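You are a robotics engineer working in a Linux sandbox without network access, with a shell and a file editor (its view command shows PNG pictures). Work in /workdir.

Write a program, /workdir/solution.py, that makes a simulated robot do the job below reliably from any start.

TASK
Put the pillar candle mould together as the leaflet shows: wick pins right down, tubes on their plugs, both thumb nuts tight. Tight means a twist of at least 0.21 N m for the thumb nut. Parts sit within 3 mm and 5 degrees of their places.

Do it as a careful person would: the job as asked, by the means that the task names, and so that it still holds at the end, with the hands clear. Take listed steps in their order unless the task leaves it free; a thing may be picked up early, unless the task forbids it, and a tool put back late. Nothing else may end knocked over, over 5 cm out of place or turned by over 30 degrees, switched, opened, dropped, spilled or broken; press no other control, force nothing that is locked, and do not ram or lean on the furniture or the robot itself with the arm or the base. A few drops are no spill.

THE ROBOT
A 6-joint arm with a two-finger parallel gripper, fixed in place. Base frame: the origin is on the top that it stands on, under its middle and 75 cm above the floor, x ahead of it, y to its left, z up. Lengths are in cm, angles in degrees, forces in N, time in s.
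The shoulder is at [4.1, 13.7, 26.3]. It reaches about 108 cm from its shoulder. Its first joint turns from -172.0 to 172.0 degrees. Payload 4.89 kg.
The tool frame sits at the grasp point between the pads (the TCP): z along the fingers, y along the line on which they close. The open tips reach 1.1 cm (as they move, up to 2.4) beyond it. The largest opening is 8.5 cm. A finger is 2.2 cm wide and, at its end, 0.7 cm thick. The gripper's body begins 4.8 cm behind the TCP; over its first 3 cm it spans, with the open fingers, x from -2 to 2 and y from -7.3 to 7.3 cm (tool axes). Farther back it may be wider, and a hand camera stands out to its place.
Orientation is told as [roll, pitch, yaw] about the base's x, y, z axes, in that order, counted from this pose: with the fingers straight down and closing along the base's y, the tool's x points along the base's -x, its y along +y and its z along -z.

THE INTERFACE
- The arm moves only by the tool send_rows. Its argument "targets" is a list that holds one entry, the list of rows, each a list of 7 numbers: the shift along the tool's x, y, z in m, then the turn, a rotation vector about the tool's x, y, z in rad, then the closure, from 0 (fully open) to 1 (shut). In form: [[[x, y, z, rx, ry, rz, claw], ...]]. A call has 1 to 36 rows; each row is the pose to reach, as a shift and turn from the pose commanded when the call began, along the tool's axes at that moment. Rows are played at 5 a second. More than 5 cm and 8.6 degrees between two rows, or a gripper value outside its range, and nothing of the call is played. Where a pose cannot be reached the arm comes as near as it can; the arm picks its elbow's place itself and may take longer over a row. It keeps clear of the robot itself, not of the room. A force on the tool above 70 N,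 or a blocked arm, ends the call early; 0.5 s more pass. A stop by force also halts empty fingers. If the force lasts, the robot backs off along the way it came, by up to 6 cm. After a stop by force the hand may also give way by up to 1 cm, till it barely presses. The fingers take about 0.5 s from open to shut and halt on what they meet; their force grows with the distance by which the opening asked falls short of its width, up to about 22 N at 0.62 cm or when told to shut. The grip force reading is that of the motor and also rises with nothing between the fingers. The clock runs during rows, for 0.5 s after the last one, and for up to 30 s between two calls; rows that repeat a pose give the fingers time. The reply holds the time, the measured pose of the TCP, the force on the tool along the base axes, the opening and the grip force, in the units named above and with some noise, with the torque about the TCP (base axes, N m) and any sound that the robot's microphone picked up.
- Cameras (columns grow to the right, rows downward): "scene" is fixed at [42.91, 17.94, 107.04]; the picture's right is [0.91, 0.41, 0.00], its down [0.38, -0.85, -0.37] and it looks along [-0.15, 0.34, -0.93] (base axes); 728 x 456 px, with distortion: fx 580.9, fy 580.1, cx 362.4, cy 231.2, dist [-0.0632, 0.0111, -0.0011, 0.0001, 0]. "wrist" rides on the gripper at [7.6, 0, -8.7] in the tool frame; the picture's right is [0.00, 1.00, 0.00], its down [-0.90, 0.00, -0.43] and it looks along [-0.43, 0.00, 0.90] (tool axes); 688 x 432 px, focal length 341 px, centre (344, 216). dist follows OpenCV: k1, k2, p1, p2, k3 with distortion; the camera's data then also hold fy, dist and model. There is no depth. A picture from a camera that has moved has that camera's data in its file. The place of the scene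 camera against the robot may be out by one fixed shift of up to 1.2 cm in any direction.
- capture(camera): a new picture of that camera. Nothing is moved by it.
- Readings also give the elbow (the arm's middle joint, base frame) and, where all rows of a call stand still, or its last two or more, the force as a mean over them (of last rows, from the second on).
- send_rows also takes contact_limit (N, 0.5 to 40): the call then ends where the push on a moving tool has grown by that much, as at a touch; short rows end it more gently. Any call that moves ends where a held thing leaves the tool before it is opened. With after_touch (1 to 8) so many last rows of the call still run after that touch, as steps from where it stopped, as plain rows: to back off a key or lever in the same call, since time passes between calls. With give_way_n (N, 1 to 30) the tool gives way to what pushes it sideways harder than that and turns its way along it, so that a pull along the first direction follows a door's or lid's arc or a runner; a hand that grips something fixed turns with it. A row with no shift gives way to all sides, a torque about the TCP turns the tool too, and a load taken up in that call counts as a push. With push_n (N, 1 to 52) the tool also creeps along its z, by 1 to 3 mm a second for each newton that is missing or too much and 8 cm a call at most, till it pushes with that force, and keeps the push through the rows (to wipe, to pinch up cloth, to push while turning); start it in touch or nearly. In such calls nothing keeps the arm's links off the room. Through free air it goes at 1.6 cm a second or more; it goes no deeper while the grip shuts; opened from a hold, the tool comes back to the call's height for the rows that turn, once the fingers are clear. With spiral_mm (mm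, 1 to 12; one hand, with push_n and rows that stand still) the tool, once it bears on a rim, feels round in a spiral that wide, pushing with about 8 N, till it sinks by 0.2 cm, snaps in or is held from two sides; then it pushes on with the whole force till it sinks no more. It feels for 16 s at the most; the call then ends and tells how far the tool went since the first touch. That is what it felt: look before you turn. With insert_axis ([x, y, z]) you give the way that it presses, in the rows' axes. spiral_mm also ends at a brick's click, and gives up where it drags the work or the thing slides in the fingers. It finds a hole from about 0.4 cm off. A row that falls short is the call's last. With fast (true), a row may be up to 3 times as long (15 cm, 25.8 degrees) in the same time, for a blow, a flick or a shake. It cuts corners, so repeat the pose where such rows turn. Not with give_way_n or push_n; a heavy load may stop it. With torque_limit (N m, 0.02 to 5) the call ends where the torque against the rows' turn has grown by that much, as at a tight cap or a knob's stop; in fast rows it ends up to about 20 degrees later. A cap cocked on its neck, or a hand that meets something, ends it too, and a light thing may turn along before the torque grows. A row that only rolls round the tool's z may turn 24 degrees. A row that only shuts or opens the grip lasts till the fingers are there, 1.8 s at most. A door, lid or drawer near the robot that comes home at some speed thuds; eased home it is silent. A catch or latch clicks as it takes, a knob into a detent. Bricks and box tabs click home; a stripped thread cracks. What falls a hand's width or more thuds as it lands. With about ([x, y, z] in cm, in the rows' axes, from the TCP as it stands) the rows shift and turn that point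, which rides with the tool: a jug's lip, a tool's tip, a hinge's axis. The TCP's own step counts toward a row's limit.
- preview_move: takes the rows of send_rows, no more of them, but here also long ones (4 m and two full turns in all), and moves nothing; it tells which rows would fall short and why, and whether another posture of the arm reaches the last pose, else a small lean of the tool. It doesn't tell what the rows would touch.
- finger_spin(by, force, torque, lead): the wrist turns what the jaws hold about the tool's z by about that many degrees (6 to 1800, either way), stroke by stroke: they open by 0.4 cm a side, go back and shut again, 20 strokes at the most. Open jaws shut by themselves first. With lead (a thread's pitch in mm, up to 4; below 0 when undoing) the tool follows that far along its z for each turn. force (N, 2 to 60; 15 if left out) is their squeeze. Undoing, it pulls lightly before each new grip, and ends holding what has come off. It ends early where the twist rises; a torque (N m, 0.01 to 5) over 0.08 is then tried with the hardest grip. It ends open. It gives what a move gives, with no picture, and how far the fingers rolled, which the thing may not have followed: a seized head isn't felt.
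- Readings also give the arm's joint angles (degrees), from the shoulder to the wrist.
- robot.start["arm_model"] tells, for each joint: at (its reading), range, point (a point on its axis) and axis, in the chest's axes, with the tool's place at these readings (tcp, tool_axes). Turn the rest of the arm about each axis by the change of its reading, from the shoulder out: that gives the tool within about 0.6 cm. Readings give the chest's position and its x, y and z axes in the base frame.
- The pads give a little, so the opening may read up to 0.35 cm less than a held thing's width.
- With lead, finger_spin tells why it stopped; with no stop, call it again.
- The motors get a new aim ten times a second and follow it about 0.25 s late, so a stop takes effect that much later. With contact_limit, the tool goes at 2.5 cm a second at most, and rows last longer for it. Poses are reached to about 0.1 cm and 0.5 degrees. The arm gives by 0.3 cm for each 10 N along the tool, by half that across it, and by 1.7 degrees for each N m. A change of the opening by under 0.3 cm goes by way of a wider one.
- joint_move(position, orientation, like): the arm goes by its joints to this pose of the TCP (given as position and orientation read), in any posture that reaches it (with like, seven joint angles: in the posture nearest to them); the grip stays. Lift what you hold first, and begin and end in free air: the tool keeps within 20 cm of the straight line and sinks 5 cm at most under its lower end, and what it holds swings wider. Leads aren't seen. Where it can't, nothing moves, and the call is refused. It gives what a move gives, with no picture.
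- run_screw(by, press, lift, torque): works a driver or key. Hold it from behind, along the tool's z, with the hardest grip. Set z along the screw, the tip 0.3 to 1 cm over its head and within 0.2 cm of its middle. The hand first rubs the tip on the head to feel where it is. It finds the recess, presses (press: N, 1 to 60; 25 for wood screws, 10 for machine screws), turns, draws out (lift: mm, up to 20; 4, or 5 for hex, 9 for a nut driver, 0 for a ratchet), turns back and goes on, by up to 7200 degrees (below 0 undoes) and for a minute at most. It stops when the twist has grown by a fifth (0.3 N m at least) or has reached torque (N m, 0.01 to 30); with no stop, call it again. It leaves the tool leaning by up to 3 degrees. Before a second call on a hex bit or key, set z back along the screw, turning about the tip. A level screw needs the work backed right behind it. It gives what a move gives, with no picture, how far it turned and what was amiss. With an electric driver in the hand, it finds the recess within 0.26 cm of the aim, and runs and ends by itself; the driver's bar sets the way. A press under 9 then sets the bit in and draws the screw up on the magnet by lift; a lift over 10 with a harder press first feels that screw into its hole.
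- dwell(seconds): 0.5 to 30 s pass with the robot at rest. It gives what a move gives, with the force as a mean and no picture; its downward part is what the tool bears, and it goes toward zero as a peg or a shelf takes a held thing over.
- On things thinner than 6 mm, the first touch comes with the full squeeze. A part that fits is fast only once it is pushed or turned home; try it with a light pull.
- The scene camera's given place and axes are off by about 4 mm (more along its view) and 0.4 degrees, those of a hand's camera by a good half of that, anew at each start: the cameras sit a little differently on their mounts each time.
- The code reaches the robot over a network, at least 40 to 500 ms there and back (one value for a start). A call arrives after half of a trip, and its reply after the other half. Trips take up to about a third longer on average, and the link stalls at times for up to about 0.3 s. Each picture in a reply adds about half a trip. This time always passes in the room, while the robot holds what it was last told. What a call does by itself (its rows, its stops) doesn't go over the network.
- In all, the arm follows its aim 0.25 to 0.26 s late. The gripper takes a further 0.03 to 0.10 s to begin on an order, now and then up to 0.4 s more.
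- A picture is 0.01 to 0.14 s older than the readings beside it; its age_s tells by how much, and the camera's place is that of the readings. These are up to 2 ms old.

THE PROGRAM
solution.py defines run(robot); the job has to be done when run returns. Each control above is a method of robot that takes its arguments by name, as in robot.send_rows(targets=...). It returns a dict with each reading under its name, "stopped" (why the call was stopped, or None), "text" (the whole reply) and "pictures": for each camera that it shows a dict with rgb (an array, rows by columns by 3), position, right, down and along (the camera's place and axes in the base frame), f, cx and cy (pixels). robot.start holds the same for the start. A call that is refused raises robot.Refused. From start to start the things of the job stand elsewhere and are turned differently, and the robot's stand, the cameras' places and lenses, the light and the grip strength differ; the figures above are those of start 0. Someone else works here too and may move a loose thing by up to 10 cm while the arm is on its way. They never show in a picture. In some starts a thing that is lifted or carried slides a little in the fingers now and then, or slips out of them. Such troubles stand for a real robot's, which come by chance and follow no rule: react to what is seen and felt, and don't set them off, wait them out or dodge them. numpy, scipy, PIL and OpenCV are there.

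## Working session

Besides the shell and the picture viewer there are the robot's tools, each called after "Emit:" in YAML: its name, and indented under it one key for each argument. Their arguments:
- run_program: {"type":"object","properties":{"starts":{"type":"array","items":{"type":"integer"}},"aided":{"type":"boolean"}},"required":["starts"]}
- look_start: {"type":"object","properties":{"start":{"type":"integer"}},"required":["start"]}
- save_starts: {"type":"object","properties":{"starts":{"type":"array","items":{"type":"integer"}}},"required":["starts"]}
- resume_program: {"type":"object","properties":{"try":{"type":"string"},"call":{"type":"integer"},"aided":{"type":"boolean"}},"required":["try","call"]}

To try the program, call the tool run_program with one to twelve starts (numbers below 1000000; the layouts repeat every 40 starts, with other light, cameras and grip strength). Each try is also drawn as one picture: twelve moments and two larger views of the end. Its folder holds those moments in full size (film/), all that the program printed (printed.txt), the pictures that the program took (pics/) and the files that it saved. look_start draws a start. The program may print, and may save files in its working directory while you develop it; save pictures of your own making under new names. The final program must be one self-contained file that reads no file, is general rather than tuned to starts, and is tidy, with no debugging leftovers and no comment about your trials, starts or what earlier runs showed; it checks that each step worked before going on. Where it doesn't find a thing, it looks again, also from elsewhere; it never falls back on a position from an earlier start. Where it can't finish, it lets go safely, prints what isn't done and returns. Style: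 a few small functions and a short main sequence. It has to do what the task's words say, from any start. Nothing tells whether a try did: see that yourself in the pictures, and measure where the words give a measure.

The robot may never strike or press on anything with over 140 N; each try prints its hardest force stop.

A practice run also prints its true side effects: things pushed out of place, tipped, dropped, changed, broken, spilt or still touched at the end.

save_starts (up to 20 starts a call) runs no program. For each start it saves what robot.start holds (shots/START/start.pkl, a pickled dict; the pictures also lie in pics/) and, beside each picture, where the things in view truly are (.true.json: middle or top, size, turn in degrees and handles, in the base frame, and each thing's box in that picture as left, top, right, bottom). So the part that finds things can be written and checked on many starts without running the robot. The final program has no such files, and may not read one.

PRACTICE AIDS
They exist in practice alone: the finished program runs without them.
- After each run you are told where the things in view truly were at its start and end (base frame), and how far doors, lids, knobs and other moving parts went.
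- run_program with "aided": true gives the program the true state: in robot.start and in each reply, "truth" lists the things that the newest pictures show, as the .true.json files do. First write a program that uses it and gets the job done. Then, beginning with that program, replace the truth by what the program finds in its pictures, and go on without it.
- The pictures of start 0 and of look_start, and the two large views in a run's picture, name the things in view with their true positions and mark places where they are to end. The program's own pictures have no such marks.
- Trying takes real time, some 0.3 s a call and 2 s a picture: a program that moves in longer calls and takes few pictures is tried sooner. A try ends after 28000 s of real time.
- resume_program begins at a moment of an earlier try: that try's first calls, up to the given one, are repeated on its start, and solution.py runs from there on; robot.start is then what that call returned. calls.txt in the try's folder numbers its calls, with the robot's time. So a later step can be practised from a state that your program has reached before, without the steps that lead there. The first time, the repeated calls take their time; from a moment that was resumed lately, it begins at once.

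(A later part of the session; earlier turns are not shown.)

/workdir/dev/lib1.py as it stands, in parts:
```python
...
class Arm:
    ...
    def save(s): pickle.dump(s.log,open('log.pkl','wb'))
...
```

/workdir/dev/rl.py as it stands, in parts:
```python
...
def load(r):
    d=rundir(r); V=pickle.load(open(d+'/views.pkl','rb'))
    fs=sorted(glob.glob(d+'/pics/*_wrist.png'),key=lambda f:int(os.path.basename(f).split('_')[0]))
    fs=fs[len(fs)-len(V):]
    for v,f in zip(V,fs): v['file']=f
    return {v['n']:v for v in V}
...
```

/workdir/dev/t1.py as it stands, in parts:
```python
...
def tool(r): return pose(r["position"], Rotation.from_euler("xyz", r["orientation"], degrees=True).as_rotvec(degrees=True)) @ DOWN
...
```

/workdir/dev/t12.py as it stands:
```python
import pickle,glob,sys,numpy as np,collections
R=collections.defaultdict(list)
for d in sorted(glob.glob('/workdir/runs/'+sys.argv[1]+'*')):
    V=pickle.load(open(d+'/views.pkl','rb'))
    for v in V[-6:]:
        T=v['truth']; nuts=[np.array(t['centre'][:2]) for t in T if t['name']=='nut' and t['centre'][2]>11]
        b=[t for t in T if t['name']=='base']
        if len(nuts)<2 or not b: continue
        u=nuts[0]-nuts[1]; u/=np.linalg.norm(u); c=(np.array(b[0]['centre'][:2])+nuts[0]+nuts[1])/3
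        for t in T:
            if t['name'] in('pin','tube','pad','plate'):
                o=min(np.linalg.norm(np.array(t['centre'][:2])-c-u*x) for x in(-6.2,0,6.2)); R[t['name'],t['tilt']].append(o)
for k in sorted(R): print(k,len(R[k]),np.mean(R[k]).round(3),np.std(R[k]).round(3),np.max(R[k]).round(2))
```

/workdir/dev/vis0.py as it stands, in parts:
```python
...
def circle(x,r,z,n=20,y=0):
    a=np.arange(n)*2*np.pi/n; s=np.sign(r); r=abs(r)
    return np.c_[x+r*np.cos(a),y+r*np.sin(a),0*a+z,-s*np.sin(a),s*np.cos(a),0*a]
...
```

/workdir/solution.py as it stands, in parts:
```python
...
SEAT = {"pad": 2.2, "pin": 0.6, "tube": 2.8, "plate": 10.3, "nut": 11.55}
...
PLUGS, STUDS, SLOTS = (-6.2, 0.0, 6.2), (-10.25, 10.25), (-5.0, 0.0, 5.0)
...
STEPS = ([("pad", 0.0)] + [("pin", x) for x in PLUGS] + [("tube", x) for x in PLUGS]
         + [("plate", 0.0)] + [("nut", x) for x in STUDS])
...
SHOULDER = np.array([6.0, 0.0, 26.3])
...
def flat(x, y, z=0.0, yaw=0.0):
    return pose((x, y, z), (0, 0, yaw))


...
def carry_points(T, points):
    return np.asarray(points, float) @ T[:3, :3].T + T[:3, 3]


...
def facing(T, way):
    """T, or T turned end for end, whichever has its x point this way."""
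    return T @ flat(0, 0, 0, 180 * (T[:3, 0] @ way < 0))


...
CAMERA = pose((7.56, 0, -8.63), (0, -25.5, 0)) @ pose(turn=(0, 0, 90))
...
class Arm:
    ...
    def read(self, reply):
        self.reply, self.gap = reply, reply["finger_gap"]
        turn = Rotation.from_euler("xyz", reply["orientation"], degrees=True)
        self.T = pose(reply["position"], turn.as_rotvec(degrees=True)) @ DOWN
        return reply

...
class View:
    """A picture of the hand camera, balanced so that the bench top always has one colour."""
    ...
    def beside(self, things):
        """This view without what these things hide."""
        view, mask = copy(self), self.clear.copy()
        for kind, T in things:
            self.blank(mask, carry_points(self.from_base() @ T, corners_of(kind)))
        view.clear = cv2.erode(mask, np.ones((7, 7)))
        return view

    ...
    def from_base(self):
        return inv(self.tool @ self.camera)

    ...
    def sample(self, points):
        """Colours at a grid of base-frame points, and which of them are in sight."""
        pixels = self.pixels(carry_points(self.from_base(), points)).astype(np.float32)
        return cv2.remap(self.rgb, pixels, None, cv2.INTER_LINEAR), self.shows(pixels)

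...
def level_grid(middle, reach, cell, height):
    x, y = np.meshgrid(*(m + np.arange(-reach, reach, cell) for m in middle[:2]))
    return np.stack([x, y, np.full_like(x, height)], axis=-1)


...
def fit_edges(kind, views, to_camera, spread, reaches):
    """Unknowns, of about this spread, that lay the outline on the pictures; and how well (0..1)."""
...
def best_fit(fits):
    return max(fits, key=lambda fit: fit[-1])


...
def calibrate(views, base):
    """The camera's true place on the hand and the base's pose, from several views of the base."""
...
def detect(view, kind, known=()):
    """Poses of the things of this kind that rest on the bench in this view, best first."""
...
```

View /workdir/v_end041.png

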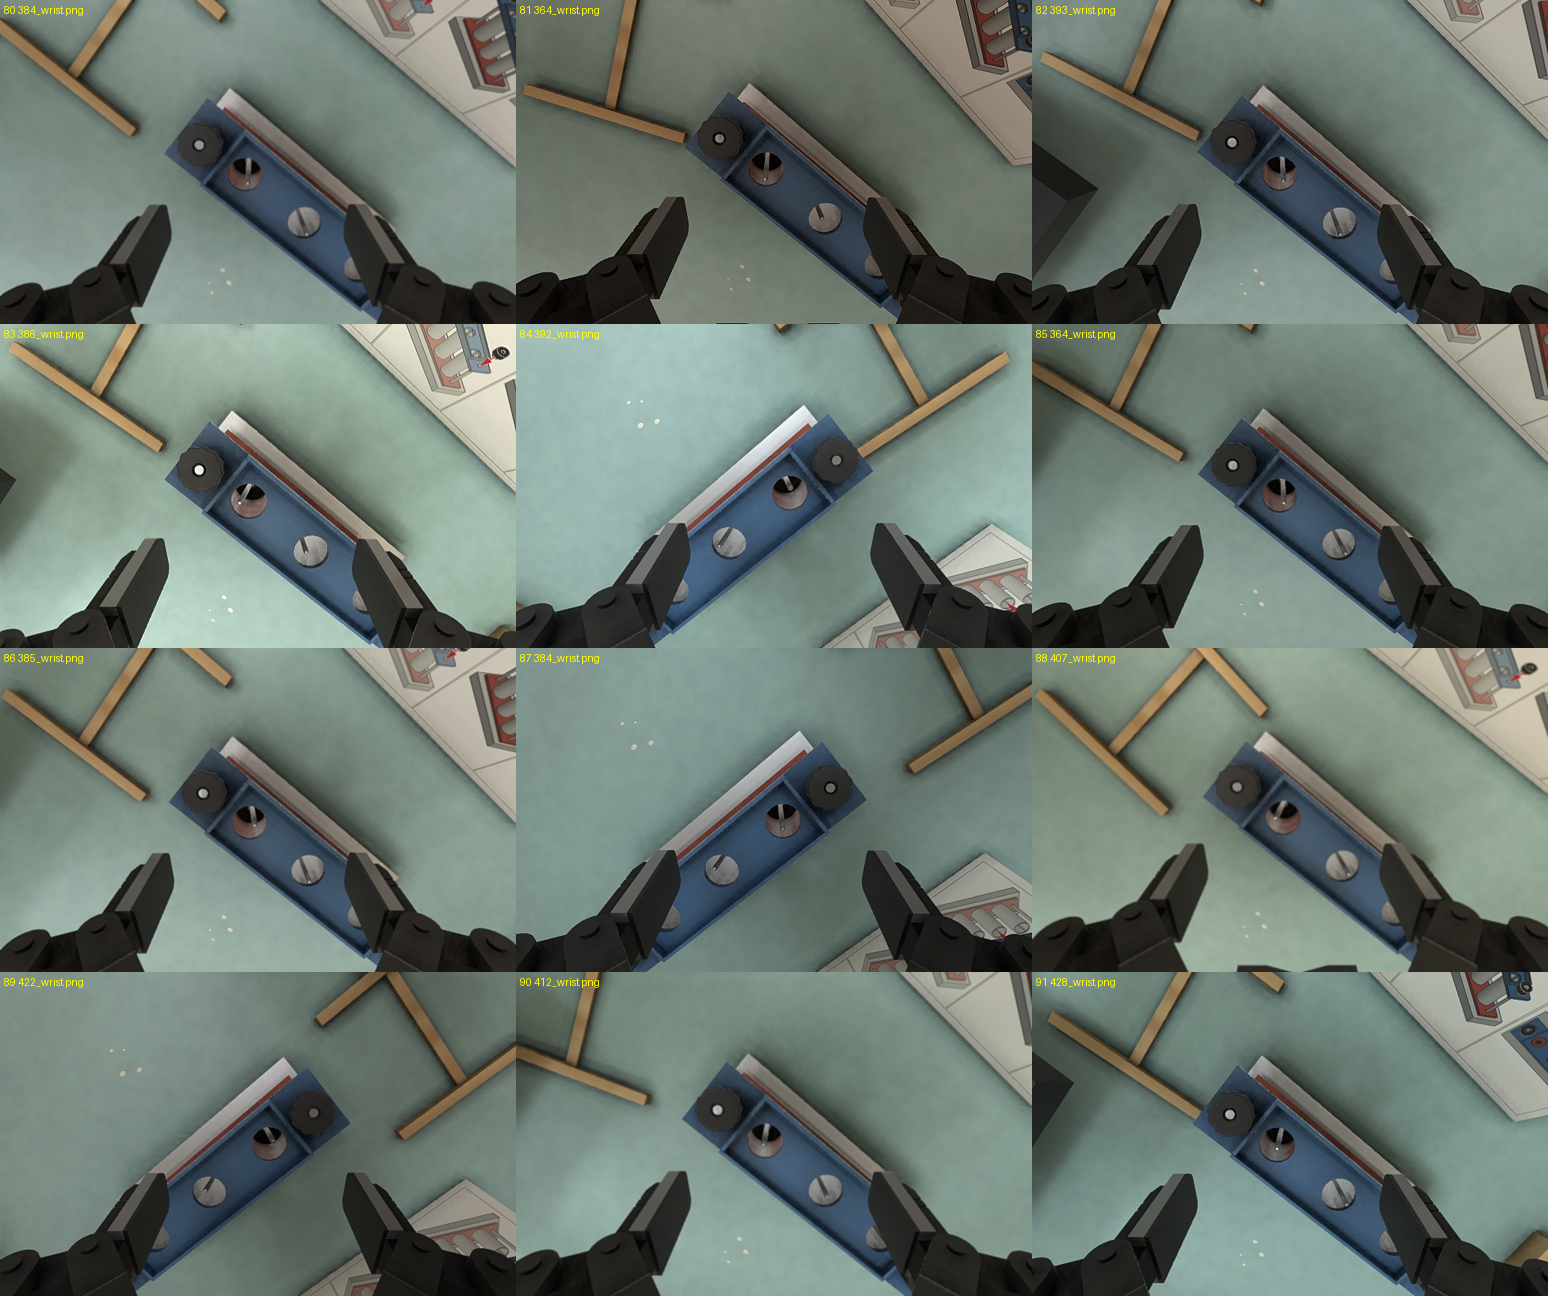

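```bash
cd /workdir && python - <<'E'
import numpy as np
# base, yaw, pad, plate, pins, tubes, nuts
D={
80:((18.8,51.0),45,(18.9,51.0),(18.8,51.0),[(23.4,55.6),(14.7,46.7),(19.1,51.0)],[(18.9,51.0),(14.5,46.6),(23.2,55.3)],[(11.6,43.8),(26.0,58.2)]),
81:((18.8,50.8),45,(18.8,50.8),(18.8,50.9),[(23.2,55.2),(14.7,46.5),(18.6,50.7)],[(14.5,46.5),(18.8,50.8),(23.2,55.1)],[(11.6,43.7),(26.1,58.0)]),
82:((27.7,-39.2),-90,(27.8,-39.3),(27.8,-39.3),[(27.8,-33.3),(27.6,-39.4),(27.7,-45.7)],[(27.8,-39.2),(27.8,-45.4),(27.8,-33.0)],[(27.8,-29.0),(27.7,-49.4)]),
83:((27.8,-44.5),-90,(27.8,-44.5),(27.9,-44.5),[(27.8,-50.4),(27.7,-38.1),(27.8,-44.2)],[(27.8,-44.5),(27.8,-38.4),(27.8,-50.7)],[(27.7,-34.3),(27.8,-54.7)]),
84:((22.7,-44.4),-91,(22.7,-44.4),(22.8,-44.4),[(22.7,-50.3),(22.6,-44.6),(22.6,-38.0)],[(22.8,-38.2),(22.7,-44.3),(22.7,-50.5)],[(22.8,-34.2),(22.6,-54.6)]),
85:((22.7,-49.5),-90,(22.8,-49.5),(22.8,-49.5),[(22.7,-49.7),(22.8,-43.5),(22.7,-55.9)],[(22.8,-49.5),(22.8,-55.7),(22.9,-43.3)],[(22.8,-39.3),(22.7,-59.7)]),
86:((27.8,-49.4),-89,(27.7,-49.5),(27.8,-49.4),[(28.0,-55.8),(27.6,-49.6),(27.9,-43.4)],[(27.7,-49.5),(27.7,-43.3),(27.9,-55.7)],[(27.7,-39.2),(27.9,-59.6)]),
87:((22.9,-49.5),-90,(22.9,-49.5),(23.0,-49.5),[(22.7,-55.5),(22.7,-49.5),(23.1,-43.4)],[(23.0,-43.3),(23.0,-49.5),(22.9,-55.6)],[(23.0,-39.3),(22.9,-59.7)]),
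88:((18.8,51.0),45,(18.9,51.0),(18.9,51.1),[(23.4,55.5),(14.4,46.4),(19.0,51.2)],[(18.8,51.0),(14.4,46.5),(23.2,55.4)],[(11.6,43.7),(26.0,58.2)]),
89:((22.8,-44.4),-90,(22.9,-44.3),(22.9,-44.3),[(22.8,-37.9),(22.6,-44.3),(22.7,-50.4)],[(23.0,-44.3),(22.9,-38.1),(22.9,-50.6)],[(22.8,-34.2),(22.9,-54.6)]),
90:((22.7,-49.4),-90,(22.8,-49.4),(22.8,-49.4),[(22.8,-55.9),(22.7,-49.4),(22.7,-43.2)],[(22.8,-55.6),(22.7,-43.3),(22.8,-49.5)],[(22.8,-59.6),(22.7,-39.2)]),
91:((22.8,-44.5),-90,(22.8,-44.5),(22.8,-44.4),[(22.8,-44.7),(22.8,-38.3),(22.6,-50.9)],[(22.8,-50.6),(22.8,-44.5),(22.9,-38.3)],[(22.8,-34.3),(22.7,-54.7)]),
}
for s,(b,y,pad,pl,pins,tubes,nuts) in D.items():
    n=np.array(nuts); u=n[0]-n[1]; u/=np.linalg.norm(u); c=(np.array(b)+n.sum(0))/3
    o=lambda p,xs=(-6.2,0,6.2): round(min(np.linalg.norm(np.array(p)-c-u*x) for x in xs),2)
    print(s,'pad',o(pad),'plate',o(pl),'pins',[float(o(p)) for p in pins],'tubes',[float(o(p)) for p in tubes],'nuts',[float(o(p,(-10.2,10.2))) for p in nuts])
E
for s in 86 89 90 91; do echo == $s; cat runs/041_start$s/printed.txt; grep -n -i "stop\|left" runs/041_start$s/calls.txt | head; ls runs/041_start$s/pics/*.png | xargs -n1 basename | sed 's/_wrist.png//' | tr '\n' ' '; echo; done; cat dev/rl.py
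```

```text
80 pad 0.1 plate 0.0 pins [0.31, 0.3, 0.3] tubes [0.1, 0.09, 0.09] nuts [0.02, 0.02]
81 pad 0.05 plate 0.07 pins [0.05, 0.28, 0.27] tubes [0.08, 0.05, 0.1] nuts [0.04, 0.01]
82 pad 0.12 plate 0.12 pins [0.3, 0.24, 0.3] tubes [0.07, 0.1, 0.04] nuts [0.02, 0.02]
83 pad 0.03 plate 0.13 pins [0.3, 0.2, 0.3] tubes [0.03, 0.12, 0.0] nuts [0.02, 0.02]
84 pad 0.0 plate 0.1 pins [0.31, 0.22, 0.26] tubes [0.04, 0.1, 0.12] nuts [0.0, 0.0]
85 pad 0.07 plate 0.07 pins [0.2, 0.2, 0.2] tubes [0.07, 0.1, 0.14] nuts [0.02, 0.02]
86 pad 0.14 plate 0.0 pins [0.24, 0.28, 0.26] tubes [0.14, 0.11, 0.11] nuts [0.0, 0.0]
87 pad 0.03 plate 0.07 pins [0.28, 0.23, 0.17] tubes [0.04, 0.07, 0.1] nuts [0.02, 0.02]
88 pad 0.11 plate 0.17 pins [0.27, 0.17, 0.31] tubes [0.03, 0.07, 0.05] nuts [0.03, 0.01]
89 pad 0.12 plate 0.12 pins [0.3, 0.25, 0.26] tubes [0.19, 0.14, 0.04] nuts [0.02, 0.02]
90 pad 0.07 plate 0.07 pins [0.3, 0.03, 0.0] tubes [0.04, 0.1, 0.12] nuts [0.02, 0.02]
91 pad 0.03 plate 0.11 pins [0.2, 0.0, 0.24] tubes [0.12, 0.03, 0.1] nuts [0.02, 0.02]
== 86
Trying again: the pin slid in the fingers.
The mould is together and both thumb nuts are tight.
000_scene.png 000 004 008 011 015 018 022 026 029 037 041 064 068 076 080 092 101 108 112 122 131 140 143 153 156 159 167 170 180 188 195 198 208 211 219 222 234 237 244 247 259 262 272 275 284 287 293 296 306 309 315 318 328 339 352 360 370 378 385 
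== 89
Trying again: the pin slid in the fingers.
Trying again: the arm did not get there (stopped in row 9: the held thing left the tool; the commanded pose is now the measured one).
The mould is together and both thumb nuts are tight.
000_scene.png 000 004 008 011 015 018 022 026 030 038 042 055 070 074 081 084 095 105 111 115 125 134 143 146 156 159 162 169 172 181 190 198 201 216 219 227 230 239 242 249 253 263 270 277 280 295 298 306 309 317 320 327 334 337 340 348 351 360 372 386 394 404 413 422 
== 90
Trying again: the arm did not get there (stopped in row 4: the held thing left the tool; the commanded pose is now the measured one).
The mould is together and both thumb nuts are tight.
000_scene.png 000 002 006 010 014 017 021 025 029 037 042 059 062 071 075 086 096 104 108 119 128 136 139 150 159 166 169 182 186 195 199 209 212 219 222 232 239 251 254 264 274 277 289 293 300 303 316 324 332 335 347 361 374 382 391 402 412 
== 91
Trying again: the nut is not in the fingers.
The mould is together and both thumb nuts are tight.
000_scene.png 000 002 007 010 014 017 021 025 029 038 042 066 069 078 081 093 102 110 114 124 133 141 145 155 164 173 176 186 189 197 200 211 214 222 225 235 246 262 265 280 299 303 310 313 324 327 337 340 344 352 355 366 381 393 402 410 420 428 
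import pickle,glob,json,os,sys,re
exec(''.join(open(f).read() for f in sorted(glob.glob('/workdir/src/[a-y]_*.py'))))
np.set_printoptions(precision=2,suppress=True,linewidth=170)
def rundir(r): return glob.glob(f'/workdir/runs/{r}' if '_' in r else f'/workdir/runs/{r}_*')[0]
def load(r):
    d=rundir(r); V=pickle.load(open(d+'/views.pkl','rb'))
    fs=sorted(glob.glob(d+'/pics/*_wrist.png'),key=lambda f:int(os.path.basename(f).split('_')[0]))
    fs=fs[len(fs)-len(V):]
    for v,f in zip(V,fs): v['file']=f
    return {v['n']:v for v in V}
def view_of(v,balance=None):
    j=json.load(open(v['file'][:-4]+'.json')); j['rgb']=cv2.imread(v['file'])[...,::-1]
    return View(j,v['tool'],v['gap'],v['camera'],balance)
def P(T): return f"({T[0,3]:.2f} {T[1,3]:.2f} {T[2,3]:.2f} y{heading(T[:,0]):.1f} t{tilt(T):.1f})"
def mont(ims,cols,out='/workdir/v.png'):
    ims=list(ims)
    while len(ims)%cols: ims.append(ims[0]*0)
    cv2.imwrite(out,np.vstack([np.hstack(ims[i:i+cols]) for i in range(0,len(ims),cols)]))
def pic(v,scale=1.0,box=None):
    im=cv2.imread(v['file'])
    if box: im=im[box[1]:box[3],box[0]:box[2]]
    im=cv2.resize(im,None,fx=scale,fy=scale,interpolation=cv2.INTER_AREA if scale<1 else cv2.INTER_CUBIC)
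    cv2.putText(im,str(v['n']),(5,15),0,0.5,(0,0,255),1); return im
def overlay(v,things,scale=2.0,box=None,reach=2):
    im=cv2.resize(np.clip(v.rgb,0,255).astype('uint8')[...,::-1],None,fx=scale,fy=scale,interpolation=cv2.INTER_CUBIC)
    for k,T in things:
        M=v.from_base()@T; px,nm,off,fd=find_edges(v,M,outline(k,inv(M)[:3,3]),reach)
        for p,o,f in zip(px,off,fd): cv2.circle(im,tuple(((p+0.5)*scale-0.5).round().astype(int).tolist()),1,(0,255,0) if f and abs(o)<1 else (0,0,255),-1)
    if box: im=im[int(box[1]*scale):int(box[3]*scale),int(box[0]*scale):int(box[2]*scale)]
    return np.ascontiguousarray(im)
if __name__=='__main__':
    # rl.py RUN cols scale [box=l,t,r,b] callnos...
    V=load(sys.argv[1]); a=sys.argv[4:]; box=None
    if a and ',' in a[0]: box=[int(x) for x in a.pop(0).split(',')]
    mont([pic(V[int(n)],float(sys.argv[3]),box) for n in a or V],int(sys.argv[2]))
```

```bash
cd /workdir && for r in 029 032 033 034 037; do echo $r; python dev/t12.py $r 2>&1 | grep pin; done; cat runs/041_start91/pics/428_wrist.json; echo; python - <<'E'
import pickle
V=pickle.load(open('/workdir/runs/040_start59/views.pkl','rb'))
print(V[-1].keys())
for t in V[-1]['truth']: print(t)
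E
cat src/z_debug.py | head -80
```

```text
029
('pin', 0) 17 0.026 0.027 0.11
('pin', 3) 162 0.244 0.039 0.32
032
('pin', 0) 30 0.043 0.019 0.08
('pin', 2) 2 0.224 0.0 0.22
('pin', 3) 142 0.241 0.048 0.33
033
('pin', 0) 14 0.068 0.037 0.11
('pin', 2) 7 0.219 0.032 0.25
('pin', 3) 177 0.242 0.038 0.32
034
('pin', 0) 12 0.035 0.022 0.09
('pin', 2) 13 0.194 0.048 0.26
('pin', 3) 167 0.234 0.036 0.32
('pin', 177) 6 0.208 0.025 0.26
037
('pin', 0) 22 0.046 0.023 0.09
('pin', 2) 3 0.192 0.036 0.22
('pin', 3) 170 0.247 0.039 0.34
{"position": [26.92, -36.09, 29.67], "right": [0.6346, -0.7729, 0.0006], "down": [-0.7595, -0.6236, 0.1851], "along": [-0.1427, -0.118, -0.9827], "f": 340.7, "cx": 344.0, "cy": 216.0, "age_s": 0.048}
dict_keys(['n', 'tool', 'gap', 'camera', 'base', 'loose', 'fitted', 'held', 'taken', 'mislaid', 'bare', 'wood', 'green', 'truth', 'by', 'loc'])
{'name': 'pad', 'centre': [27.8, -39.4, 2.9], 'size': [23.2, 5.4, 1.3], 'yaw': 90.0, 'tilt': 0, 'foot_top_z': [2.2, 3.5]}
{'name': 'plate', 'centre': [27.8, -39.4, 10.9], 'size': [24.0, 5.4, 1.3], 'yaw': -90.0, 'tilt': 0, 'foot_top_z': [10.3, 11.6]}
{'name': 'pin', 'centre': [27.4, -33.2, 6.1], 'size': [0.4, 0.4, 11.0], 'yaw': -149.0, 'tilt': 3, 'foot_top_z': [0.6, 11.6]}
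{'name': 'tube', 'centre': [27.8, -39.4, 6.5], 'size': [4.1, 4.1, 7.5], 'yaw': -107.0, 'tilt': 0, 'foot_top_z': [2.8, 10.3]}
{'name': 'pin', 'centre': [27.6, -39.2, 6.1], 'size': [0.4, 0.4, 11.0], 'yaw': -105.0, 'tilt': 3, 'foot_top_z': [0.6, 11.6]}
{'name': 'tube', 'centre': [27.7, -33.2, 6.6], 'size': [4.1, 4.1, 7.5], 'yaw': -22.0, 'tilt': 0, 'foot_top_z': [2.8, 10.3]}
{'name': 'pin', 'centre': [27.6, -45.8, 6.1], 'size': [0.4, 0.4, 11.0], 'yaw': -104.0, 'tilt': 3, 'foot_top_z': [0.6, 11.6]}
{'name': 'tube', 'centre': [27.8, -45.6, 6.5], 'size': [4.1, 4.1, 7.5], 'yaw': 98.0, 'tilt': 0, 'foot_top_z': [2.8, 10.3]}
{'name': 'nut', 'centre': [27.8, -49.6, 11.6], 'size': [3.0, 3.0, 1.7], 'yaw': -175.0, 'tilt': 0, 'foot_top_z': [10.8, 12.5]}
{'name': 'nut', 'centre': [27.7, -29.2, 11.6], 'size': [3.0, 3.0, 1.7], 'yaw': 172.0, 'tilt': 0, 'foot_top_z': [10.8, 12.5]}
{'name': 'base', 'centre': [27.7, -39.4, 6.2], 'size': [25.0, 9.0, 12.4], 'yaw': -90.0, 'tilt': 0, 'foot_top_z': [0.0, 12.4]}
{'name': 'rest', 'centre': [30.8, -14.4, 0.6], 'size': [18.0, 17.2, 1.2], 'yaw': -90.0, 'tilt': 0, 'foot_top_z': [0.0, 1.2]}


# ======== development logging (not part of the final program)
import pickle, sys, traceback
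np.set_printoptions(precision=2, suppress=True, linewidth=200)
_run = run
_LOG = []; _VIEWS = []
def _log(*a): _LOG.append(' '.join(str(x) for x in a))
def _p(T): return f"({T[0,3]:.2f} {T[1,3]:.2f} {T[2,3]:.2f} y{heading(T[:,0]):.1f} t{tilt(T):.1f})"
def _h(H): A = DOWN @ H; return f"{A[:3,3]}{turn_of(A)}"
_NAMES = {'red sealing pad': 'pad', 'blue pouring plate': 'plate', 'wick pin': 'pin', 'mould tube': 'tube', 'thumb nut': 'nut', 'mould base': 'base', 'pin block': 'block', 'plate rest': 'rest'}
_SKIP = ('t','position','orientation','wrist_force','ft_torque','finger_gap','finger_force','joint angles','elbow','chest position','chest axes',"joints allow a turn about the tool's z of")
class _Spy:
    def __init__(s, robot): s.r = robot; s.start = robot.start; s.Refused = robot.Refused; s.n = 0; s.seen = set(); s.truth = []; s.held = None
    def __getattr__(s, name):
        def call(**kw):
            if s.n > 800: raise RuntimeError('too many calls')
            r = getattr(s.r, name)(**kw); s.n += 1
            f = sys._getframe(1); st = []
            while f and len(st) < 3:
                if f.f_code.co_name not in ('send', 'w', '<genexpr>', '<lambda>'): st.append(f.f_code.co_name)
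                f = f.f_back
            ex = [l[:260] for l in r['text'].split('\n') if l.split(':')[0] not in _SKIP]
            ex = [e[:17] + ' TOUCH' if 'as much as was asked' in e else e.replace('mean force: ', 'mF') for e in ex]
            if 'position' in r:
                _log(f"  #{s.n}", '<'.join(st), r['t'], r['position'], r['orientation'], 'F', r['wrist_force'], 'Tq', r['ft_torque'], 'gap', r['finger_gap'], *ex)
            else: _log(f"  #{s.n}", '<'.join(st), *ex)
            for t in r.get('truth') or []:
                key = (t['name'], tuple(t['centre']), t.get('tilt'), t.get('yaw'))
                if key not in s.seen and t['name'] in _NAMES: s.seen = {k for k in s.seen if k[0] != key[0] or norm(np.subtract(k[1], key[1])) > 2.5} | {key}; _log('    TRUE', _NAMES[t['name']], t['centre'], 'y', t['yaw'], 't', t['tilt'], t['foot_top_z'])
            if r.get('truth'): s.truth = [dict(t, name=_NAMES[t['name']]) for t in r['truth'] if t['name'] in _NAMES]
            if r.get('truth') and 'position' in r:
                if r['finger_force'] > 8 and r['finger_gap'] > 0.2:
                    T = pose(r["position"], Rotation.from_euler("xyz", r["orientation"], degrees=True).as_rotvec(degrees=True))
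                    c = [(norm(np.array(t['centre']) - T[:3, 3] + (0, 0, 3)), i) for i, t in enumerate(s.truth) if t['name'] in BITE and abs(SIZE[t['name']][1] - r['finger_gap']) < 0.4]
                    if c and min(c)[0] < 8 and st[0] != 'spin':
                        t = s.truth[min(c)[1]]; h = carry_points(inv(T), t['centre'])
                        if s.held is not None and norm(h - s.held) > 0.17: _log(f"* SLID {t['name']} {h - s.held} t{t['tilt']} #{s.n} {st[0]}"); s.held = h
                        if s.held is None: s.held = h
                else: s.held = None
            return r
        return call
def _wrap(owner, name, fmt):
    f = owner[name] if isinstance(owner, dict) else getattr(owner, name)
    def w(*a, **k):
        try: r = f(*a, **k)
        except Trouble as e:
            if not getattr(e, 'told', 0): _log('!! TROUBLE in', name, e); e.told = 1
            raise
        m = fmt(r, *a, **k)
        if m: _log(m)
        return r
    owner.__setitem__(name, w) if isinstance(owner, dict) else setattr(owner, name, w)
_G = globals()
def _look(v, b):
    _VIEWS.append(dict(n=b.arm.robot.n, tool=v.tool, gap=b.arm.gap, camera=v.camera, base=b.base, loose={k: list(x) for k, x in b.loose.items()}, fitted=list(b.fitted), held=b.arm.held, taken=b.arm.taken_from, mislaid=set(b.mislaid), bare=np.packbits(b.wooden), wood=1, green=np.packbits(b.green), truth=b.arm.robot.truth, by=sys._getframe(2).f_code.co_name, loc={k: x for k, x in sys._getframe(2).f_locals.items() if k in ('kind', 'held', 'x')}))
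_wrap(Bench, 'look', _look)
_MOVES = []
_send = Arm.send
def _send2(a, poses, **o):
    T0 = a.T; r = _send(a, poses, **o); _MOVES.append((a.robot.n, T0, poses[-1], a.T, o, r['stopped'])); return r
_send2.__code__ = _send2.__code__.replace(co_name='send'); Arm.send = _send2
_wrap(Bench, 'note', lambda r, b, v: '   saw ' + ' '.join(k + _p(T) for k in r for T in r[k]))
_wrap(_G, 'calibrate', lambda r, *a: f"* calib {(inv(CAMERA)@r[0])[:3,3]}{turn_of(inv(CAMERA)@r[0])} base{_p(r[1])} m{r[2]:.2f}")
_wrap(_G, 'choose_grasp', lambda r, b, k, part: f"   grasp {k} {_p(part)} held {_h(square_in_hand(k, inv(r[0])@part))} room {posture(r[0])[2]:.1f} clear {b.clearance(skip=part)(arm_spheres(r[0],SIZE[k][1]+JAW_PLAY),0.5).min():.2f} wrist {b.clearance(skip=part)(wrist_spheres(r[0]),0.5).min():.1f}")
_wrap(_G, 'lay_down', lambda r, b, k: f"* laid {k} #{b.arm.robot.n}")
_wrap(_G, 'press_home', lambda r, b, k, *a: f"* pressed {r:.2f}")
_wrap(_G, 'insert', lambda *a: None)
_wrap(_G, 'locate', lambda *a: None)
_wrap(_G, 'pick', lambda r, b, k, *a: f"* picked {k} {_h(b.arm.held)} #{b.arm.robot.n}")
_wrap(_G, 'fit_pose', lambda r, k, vs, g, *a, **kw: (sys._getframe(2).f_code.co_name == 'inspect' or sys._getframe(4).f_code.co_name == 'watch_base' and sys._getframe(2).f_code.co_name != 'fit_resting') and f"   insp {k} {(inv(g)@r[0])[:3,3]}{turn_of(inv(g)@r[0])} m{r[1]:.2f}")
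_wrap(Bench, 'inspect', lambda r, b, k, *x: f"* {'ok' if r else 'BAD'} {k} #{b.arm.robot.n}")
_wrap(_G, 'see_in_hand', lambda r, b, k, *a: f"{'*' if r > 0.3 else '  '} inhand {k} {_h(b.arm.held)} d{r:.2f} #{b.arm.robot.n}")
_wrap(Arm, 'lower_to', lambda r, *a, **k: f"* left {r:.2f}")
_wrap(_G, 'spin', lambda r, b, *x: f"* s{b.arm.reply['fingers rolled']:.0f}{'T' if r[1] else b.arm.reply['stopped'] or ''}")
def run(robot):
    spy = _Spy(robot)
    try: _G.get('_dev', _run)(spy)
    except (Trouble, Failure) as e: _log('!! ENDED', e)
    except Exception: _log('!! CRASH', traceback.format_exc()[-900:])
```

```bash
cd /workdir && cat > dev/t30.py <<'E'
# pin tips at the end of unaided runs, redrawn on the plane of the tips
import glob,json,sys
exec(open('/workdir/solution.py').read())
def load(f):
    j=json.load(open(f[:-4]+'.json')); j['rgb']=cv2.imread(f)[...,::-1]
    E=np.eye(4); E[:3,:3]=np.c_[j['right'],j['down'],j['along']]; E[:3,3]=j['position']
    return View(j,E@inv(CAMERA),8.5,CAMERA)
rows=[]
for d in sorted(glob.glob('/workdir/runs/'+sys.argv[1]+'_*')):
    fs=sorted(glob.glob(d+'/pics/*_wrist.png'))
    V=[load(f) for f in fs[1:6]]
    g=[T for v in V for T in detect(v,'base')]
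    cam,base,m=best_fit(calibrate(V,facing(T,T[:3,3]-SHOULDER)) for T in g)
    L=[load(f) for f in fs[-2:]]
    parts=[(k,flat(at,0,SEAT[k])) for k,at in STEPS]
    tiles=[]
    for v in L: v.camera=cam
    for _ in range(2):
        vs=[v.beside([(k,base@s) for k,s in parts]) for v in L]
        val,m2=fit_edges('base',vs,lambda x,v:v.from_base()@base@flat(x[0],x[1],0,x[2]),(0.3,0.3,1),(7,4,2.5,1.5))
        base=base@flat(val[0],val[1],0,val[2])
    for x in PLUGS:
        c=carry_points(base,(x,0,11.45))
        v=min(L,key=lambda v:norm(((v.tool@v.camera)[:3,3]-c)[:2]))
        rgb,_=v.sample(level_grid(c,1.25,0.0125,11.45))
        im=np.ascontiguousarray(np.clip(rgb*1.3,0,255).astype('uint8')[...,::-1])
        cv2.circle(im,(100,100),int(0.3*(11.45-1.4)/(6.1-1.4)/0.0125),(0,255,0),1); cv2.circle(im,(100,100),1,(0,255,0),-1)
        cv2.putText(im,f'{d[-2:]} {x}',(3,12),0,0.45,(0,255,255),1); tiles.append(im)
    rows.append(np.hstack(tiles)); print(d,round(m,2),round(m2,2),base[:2,3].round(2))
cv2.imwrite('/workdir/v_tips.png',np.vstack([np.hstack(rows[i:i+2]) for i in range(0,len(rows),2)]))
E
python dev/t30.py 041
```

```text
/workdir/runs/041_start80 0.99 0.89 [18.75 51.12]
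/workdir/runs/041_start81 0.99 0.89 [18.85 50.95]
/workdir/runs/041_start82 0.98 0.89 [ 27.84 -39.23]
/workdir/runs/041_start83 0.99 0.88 [ 27.83 -44.4 ]
/workdir/runs/041_start84 0.99 0.89 [ 22.73 -44.3 ]
/workdir/runs/041_start85 0.99 0.89 [ 22.74 -49.4 ]
/workdir/runs/041_start86 0.99 0.89 [ 27.73 -49.33]
/workdir/runs/041_start87 0.99 0.89 [ 22.92 -49.45]
/workdir/runs/041_start88 0.98 0.89 [18.87 51.1 ]
/workdir/runs/041_start89 0.99 0.89 [ 22.82 -44.56]
/workdir/runs/041_start90 0.98 0.89 [ 22.88 -49.47]
/workdir/runs/041_start91 0.99 0.88 [ 22.83 -44.59]
```

View /workdir/v_tips.png

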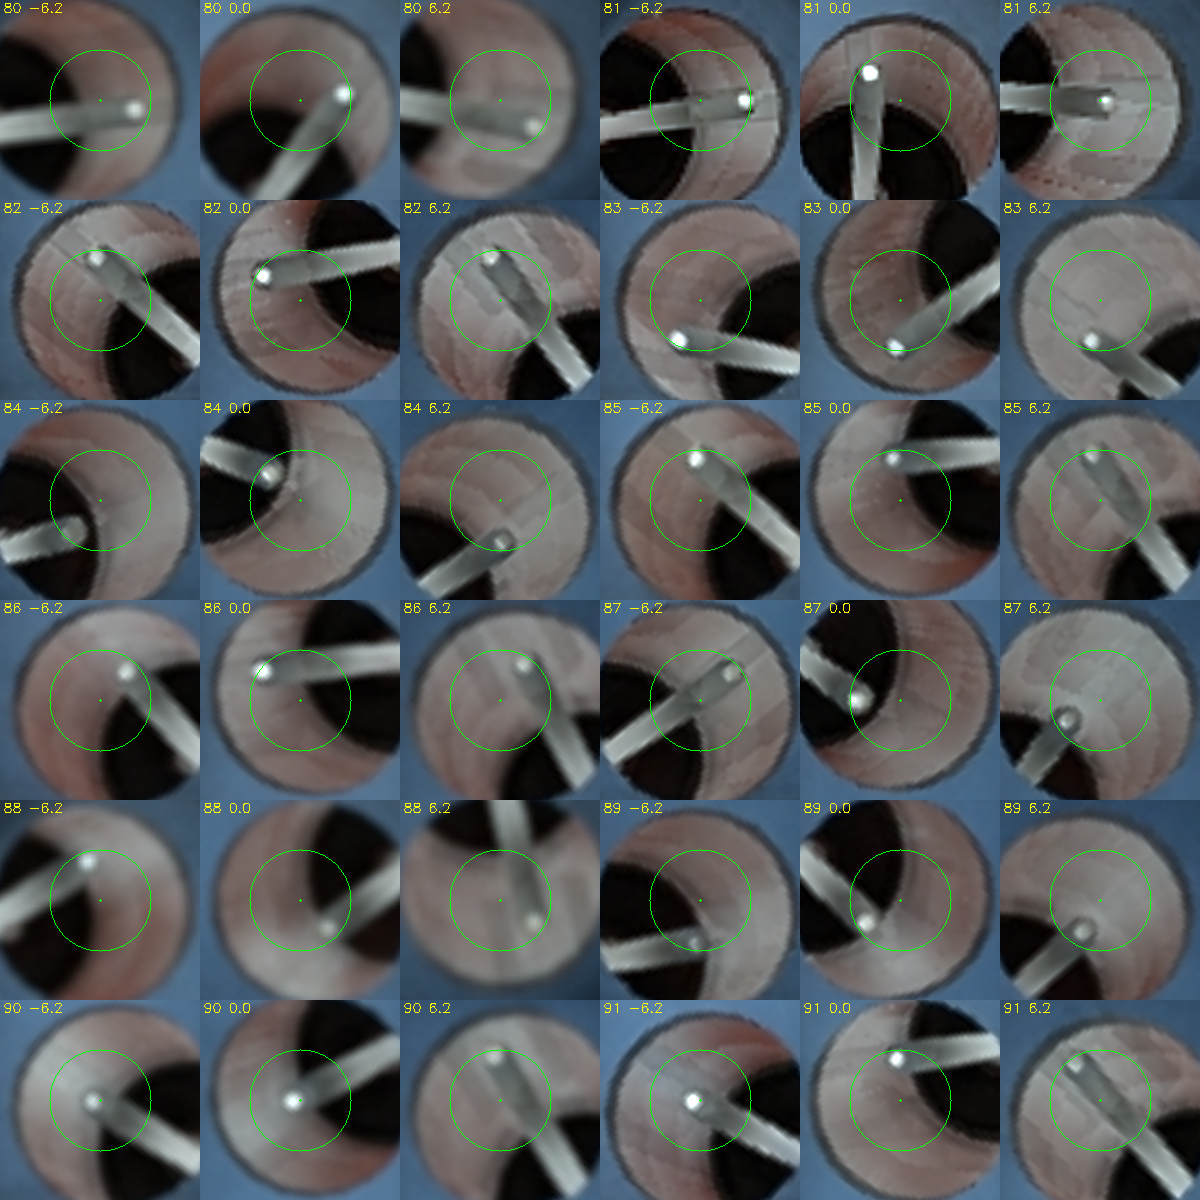

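```bash
cd /workdir && cat > dev/mont.py <<'E'
import sys
from PIL import Image, ImageDraw
out=sys.argv[1]; items=[]
for a in sys.argv[2:]:
    r,ns=a.split(':'); items+=[(r,int(n)) for n in ns.split(',')]
W,H,C=310,195,5
M=Image.new('RGB',(W*C,H*-(-len(items)//C)))
for i,(r,n) in enumerate(items):
    im=Image.open(f'/workdir/runs/{r}/pics/{n:03d}_wrist.png').convert('RGB').resize((W,H),Image.LANCZOS); ImageDraw.Draw(im).text((4,4),f'{r[-2:]} {n}',fill='yellow')
    M.paste(im,(i%C*W,i//C*H))
M.save(out)
E
python dev/mont.py v_r1.png 041_start89:105,111,115,125,134,143,146,156,159,162,169,172,181,190,198,201,216,219,227,230,239,242,249,253,263,270,277,280,295,298
python dev/mont.py v_r2.png 041_start90:199,209,212,219,222,232,239,251,254,264,274,277,289,293,300 041_start91:235,246,262,265,280,299,303,310,313,324,327,337,340,344,352
```

```text
(no output)
```

View /workdir/v_r1.png

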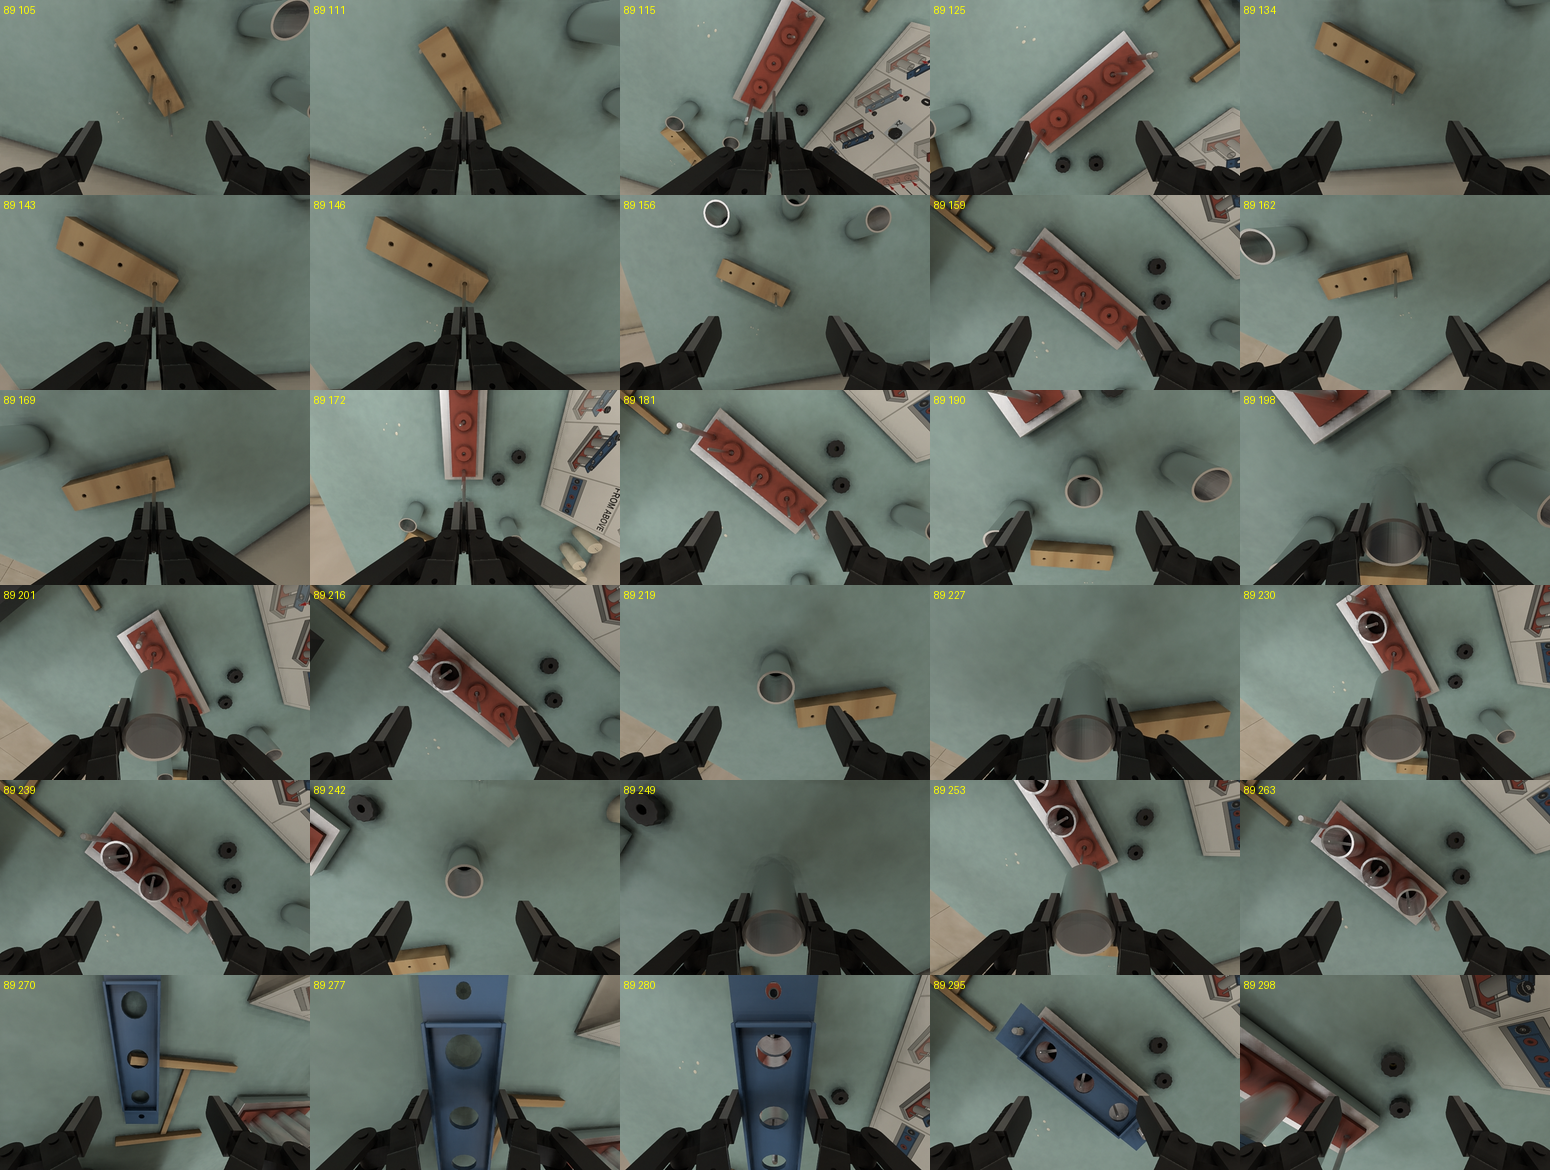

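View /workdir/v_r2.png

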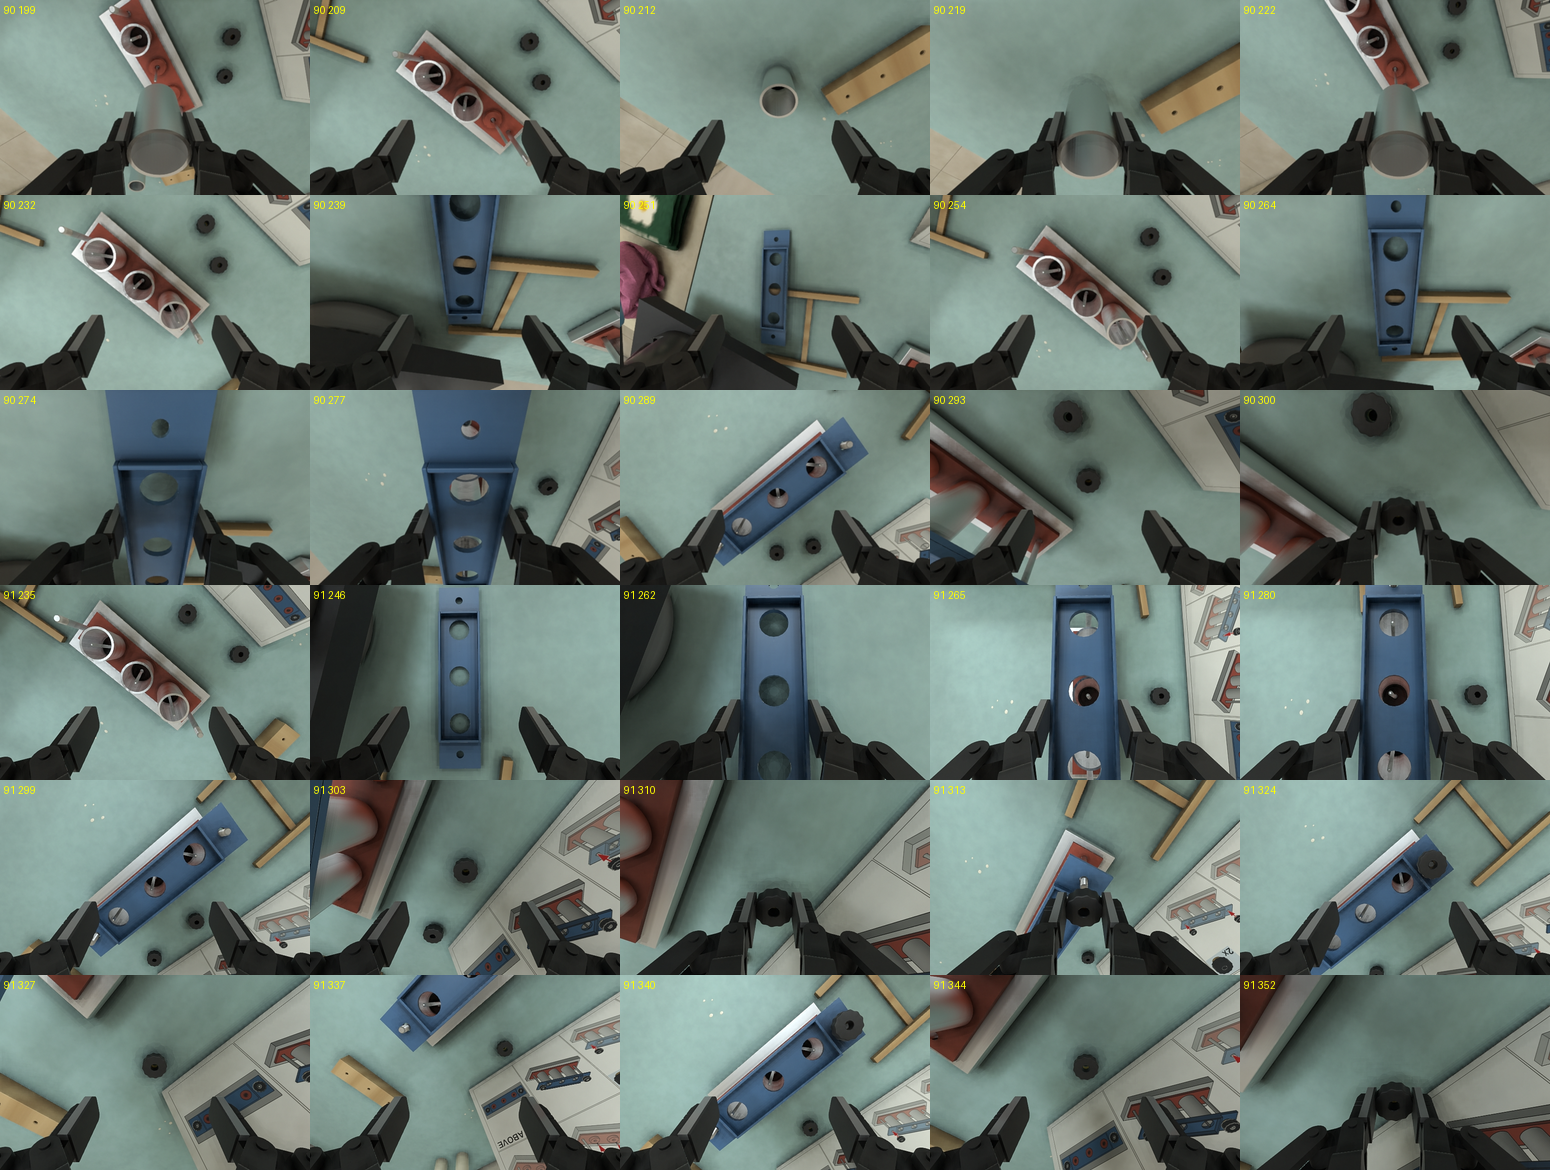

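```bash
cd /workdir && python dev/mont.py v_r3.png 041_start89:298,306,309,317,320,327,334,337,340,348 && for s in 80 85 91; do cmp solution.py runs/041_start$s/solution.py && echo same $s; done; grep -n -i "truth\|pickle\|open(\|debug\|trial\|start [0-9]" solution.py; for s in $(seq 80 91); do echo -n "$s spins $(grep -c finger_spin runs/041_start$s/calls.txt); "; done
```

```text
same 80
same 85
same 91
80 spins 8; 81 spins 8; 82 spins 9; 83 spins 8; 84 spins 8; 85 spins 8; 86 spins 8; 87 spins 8; 88 spins 10; 89 spins 9; 90 spins 8; 91 spins 8; 
```

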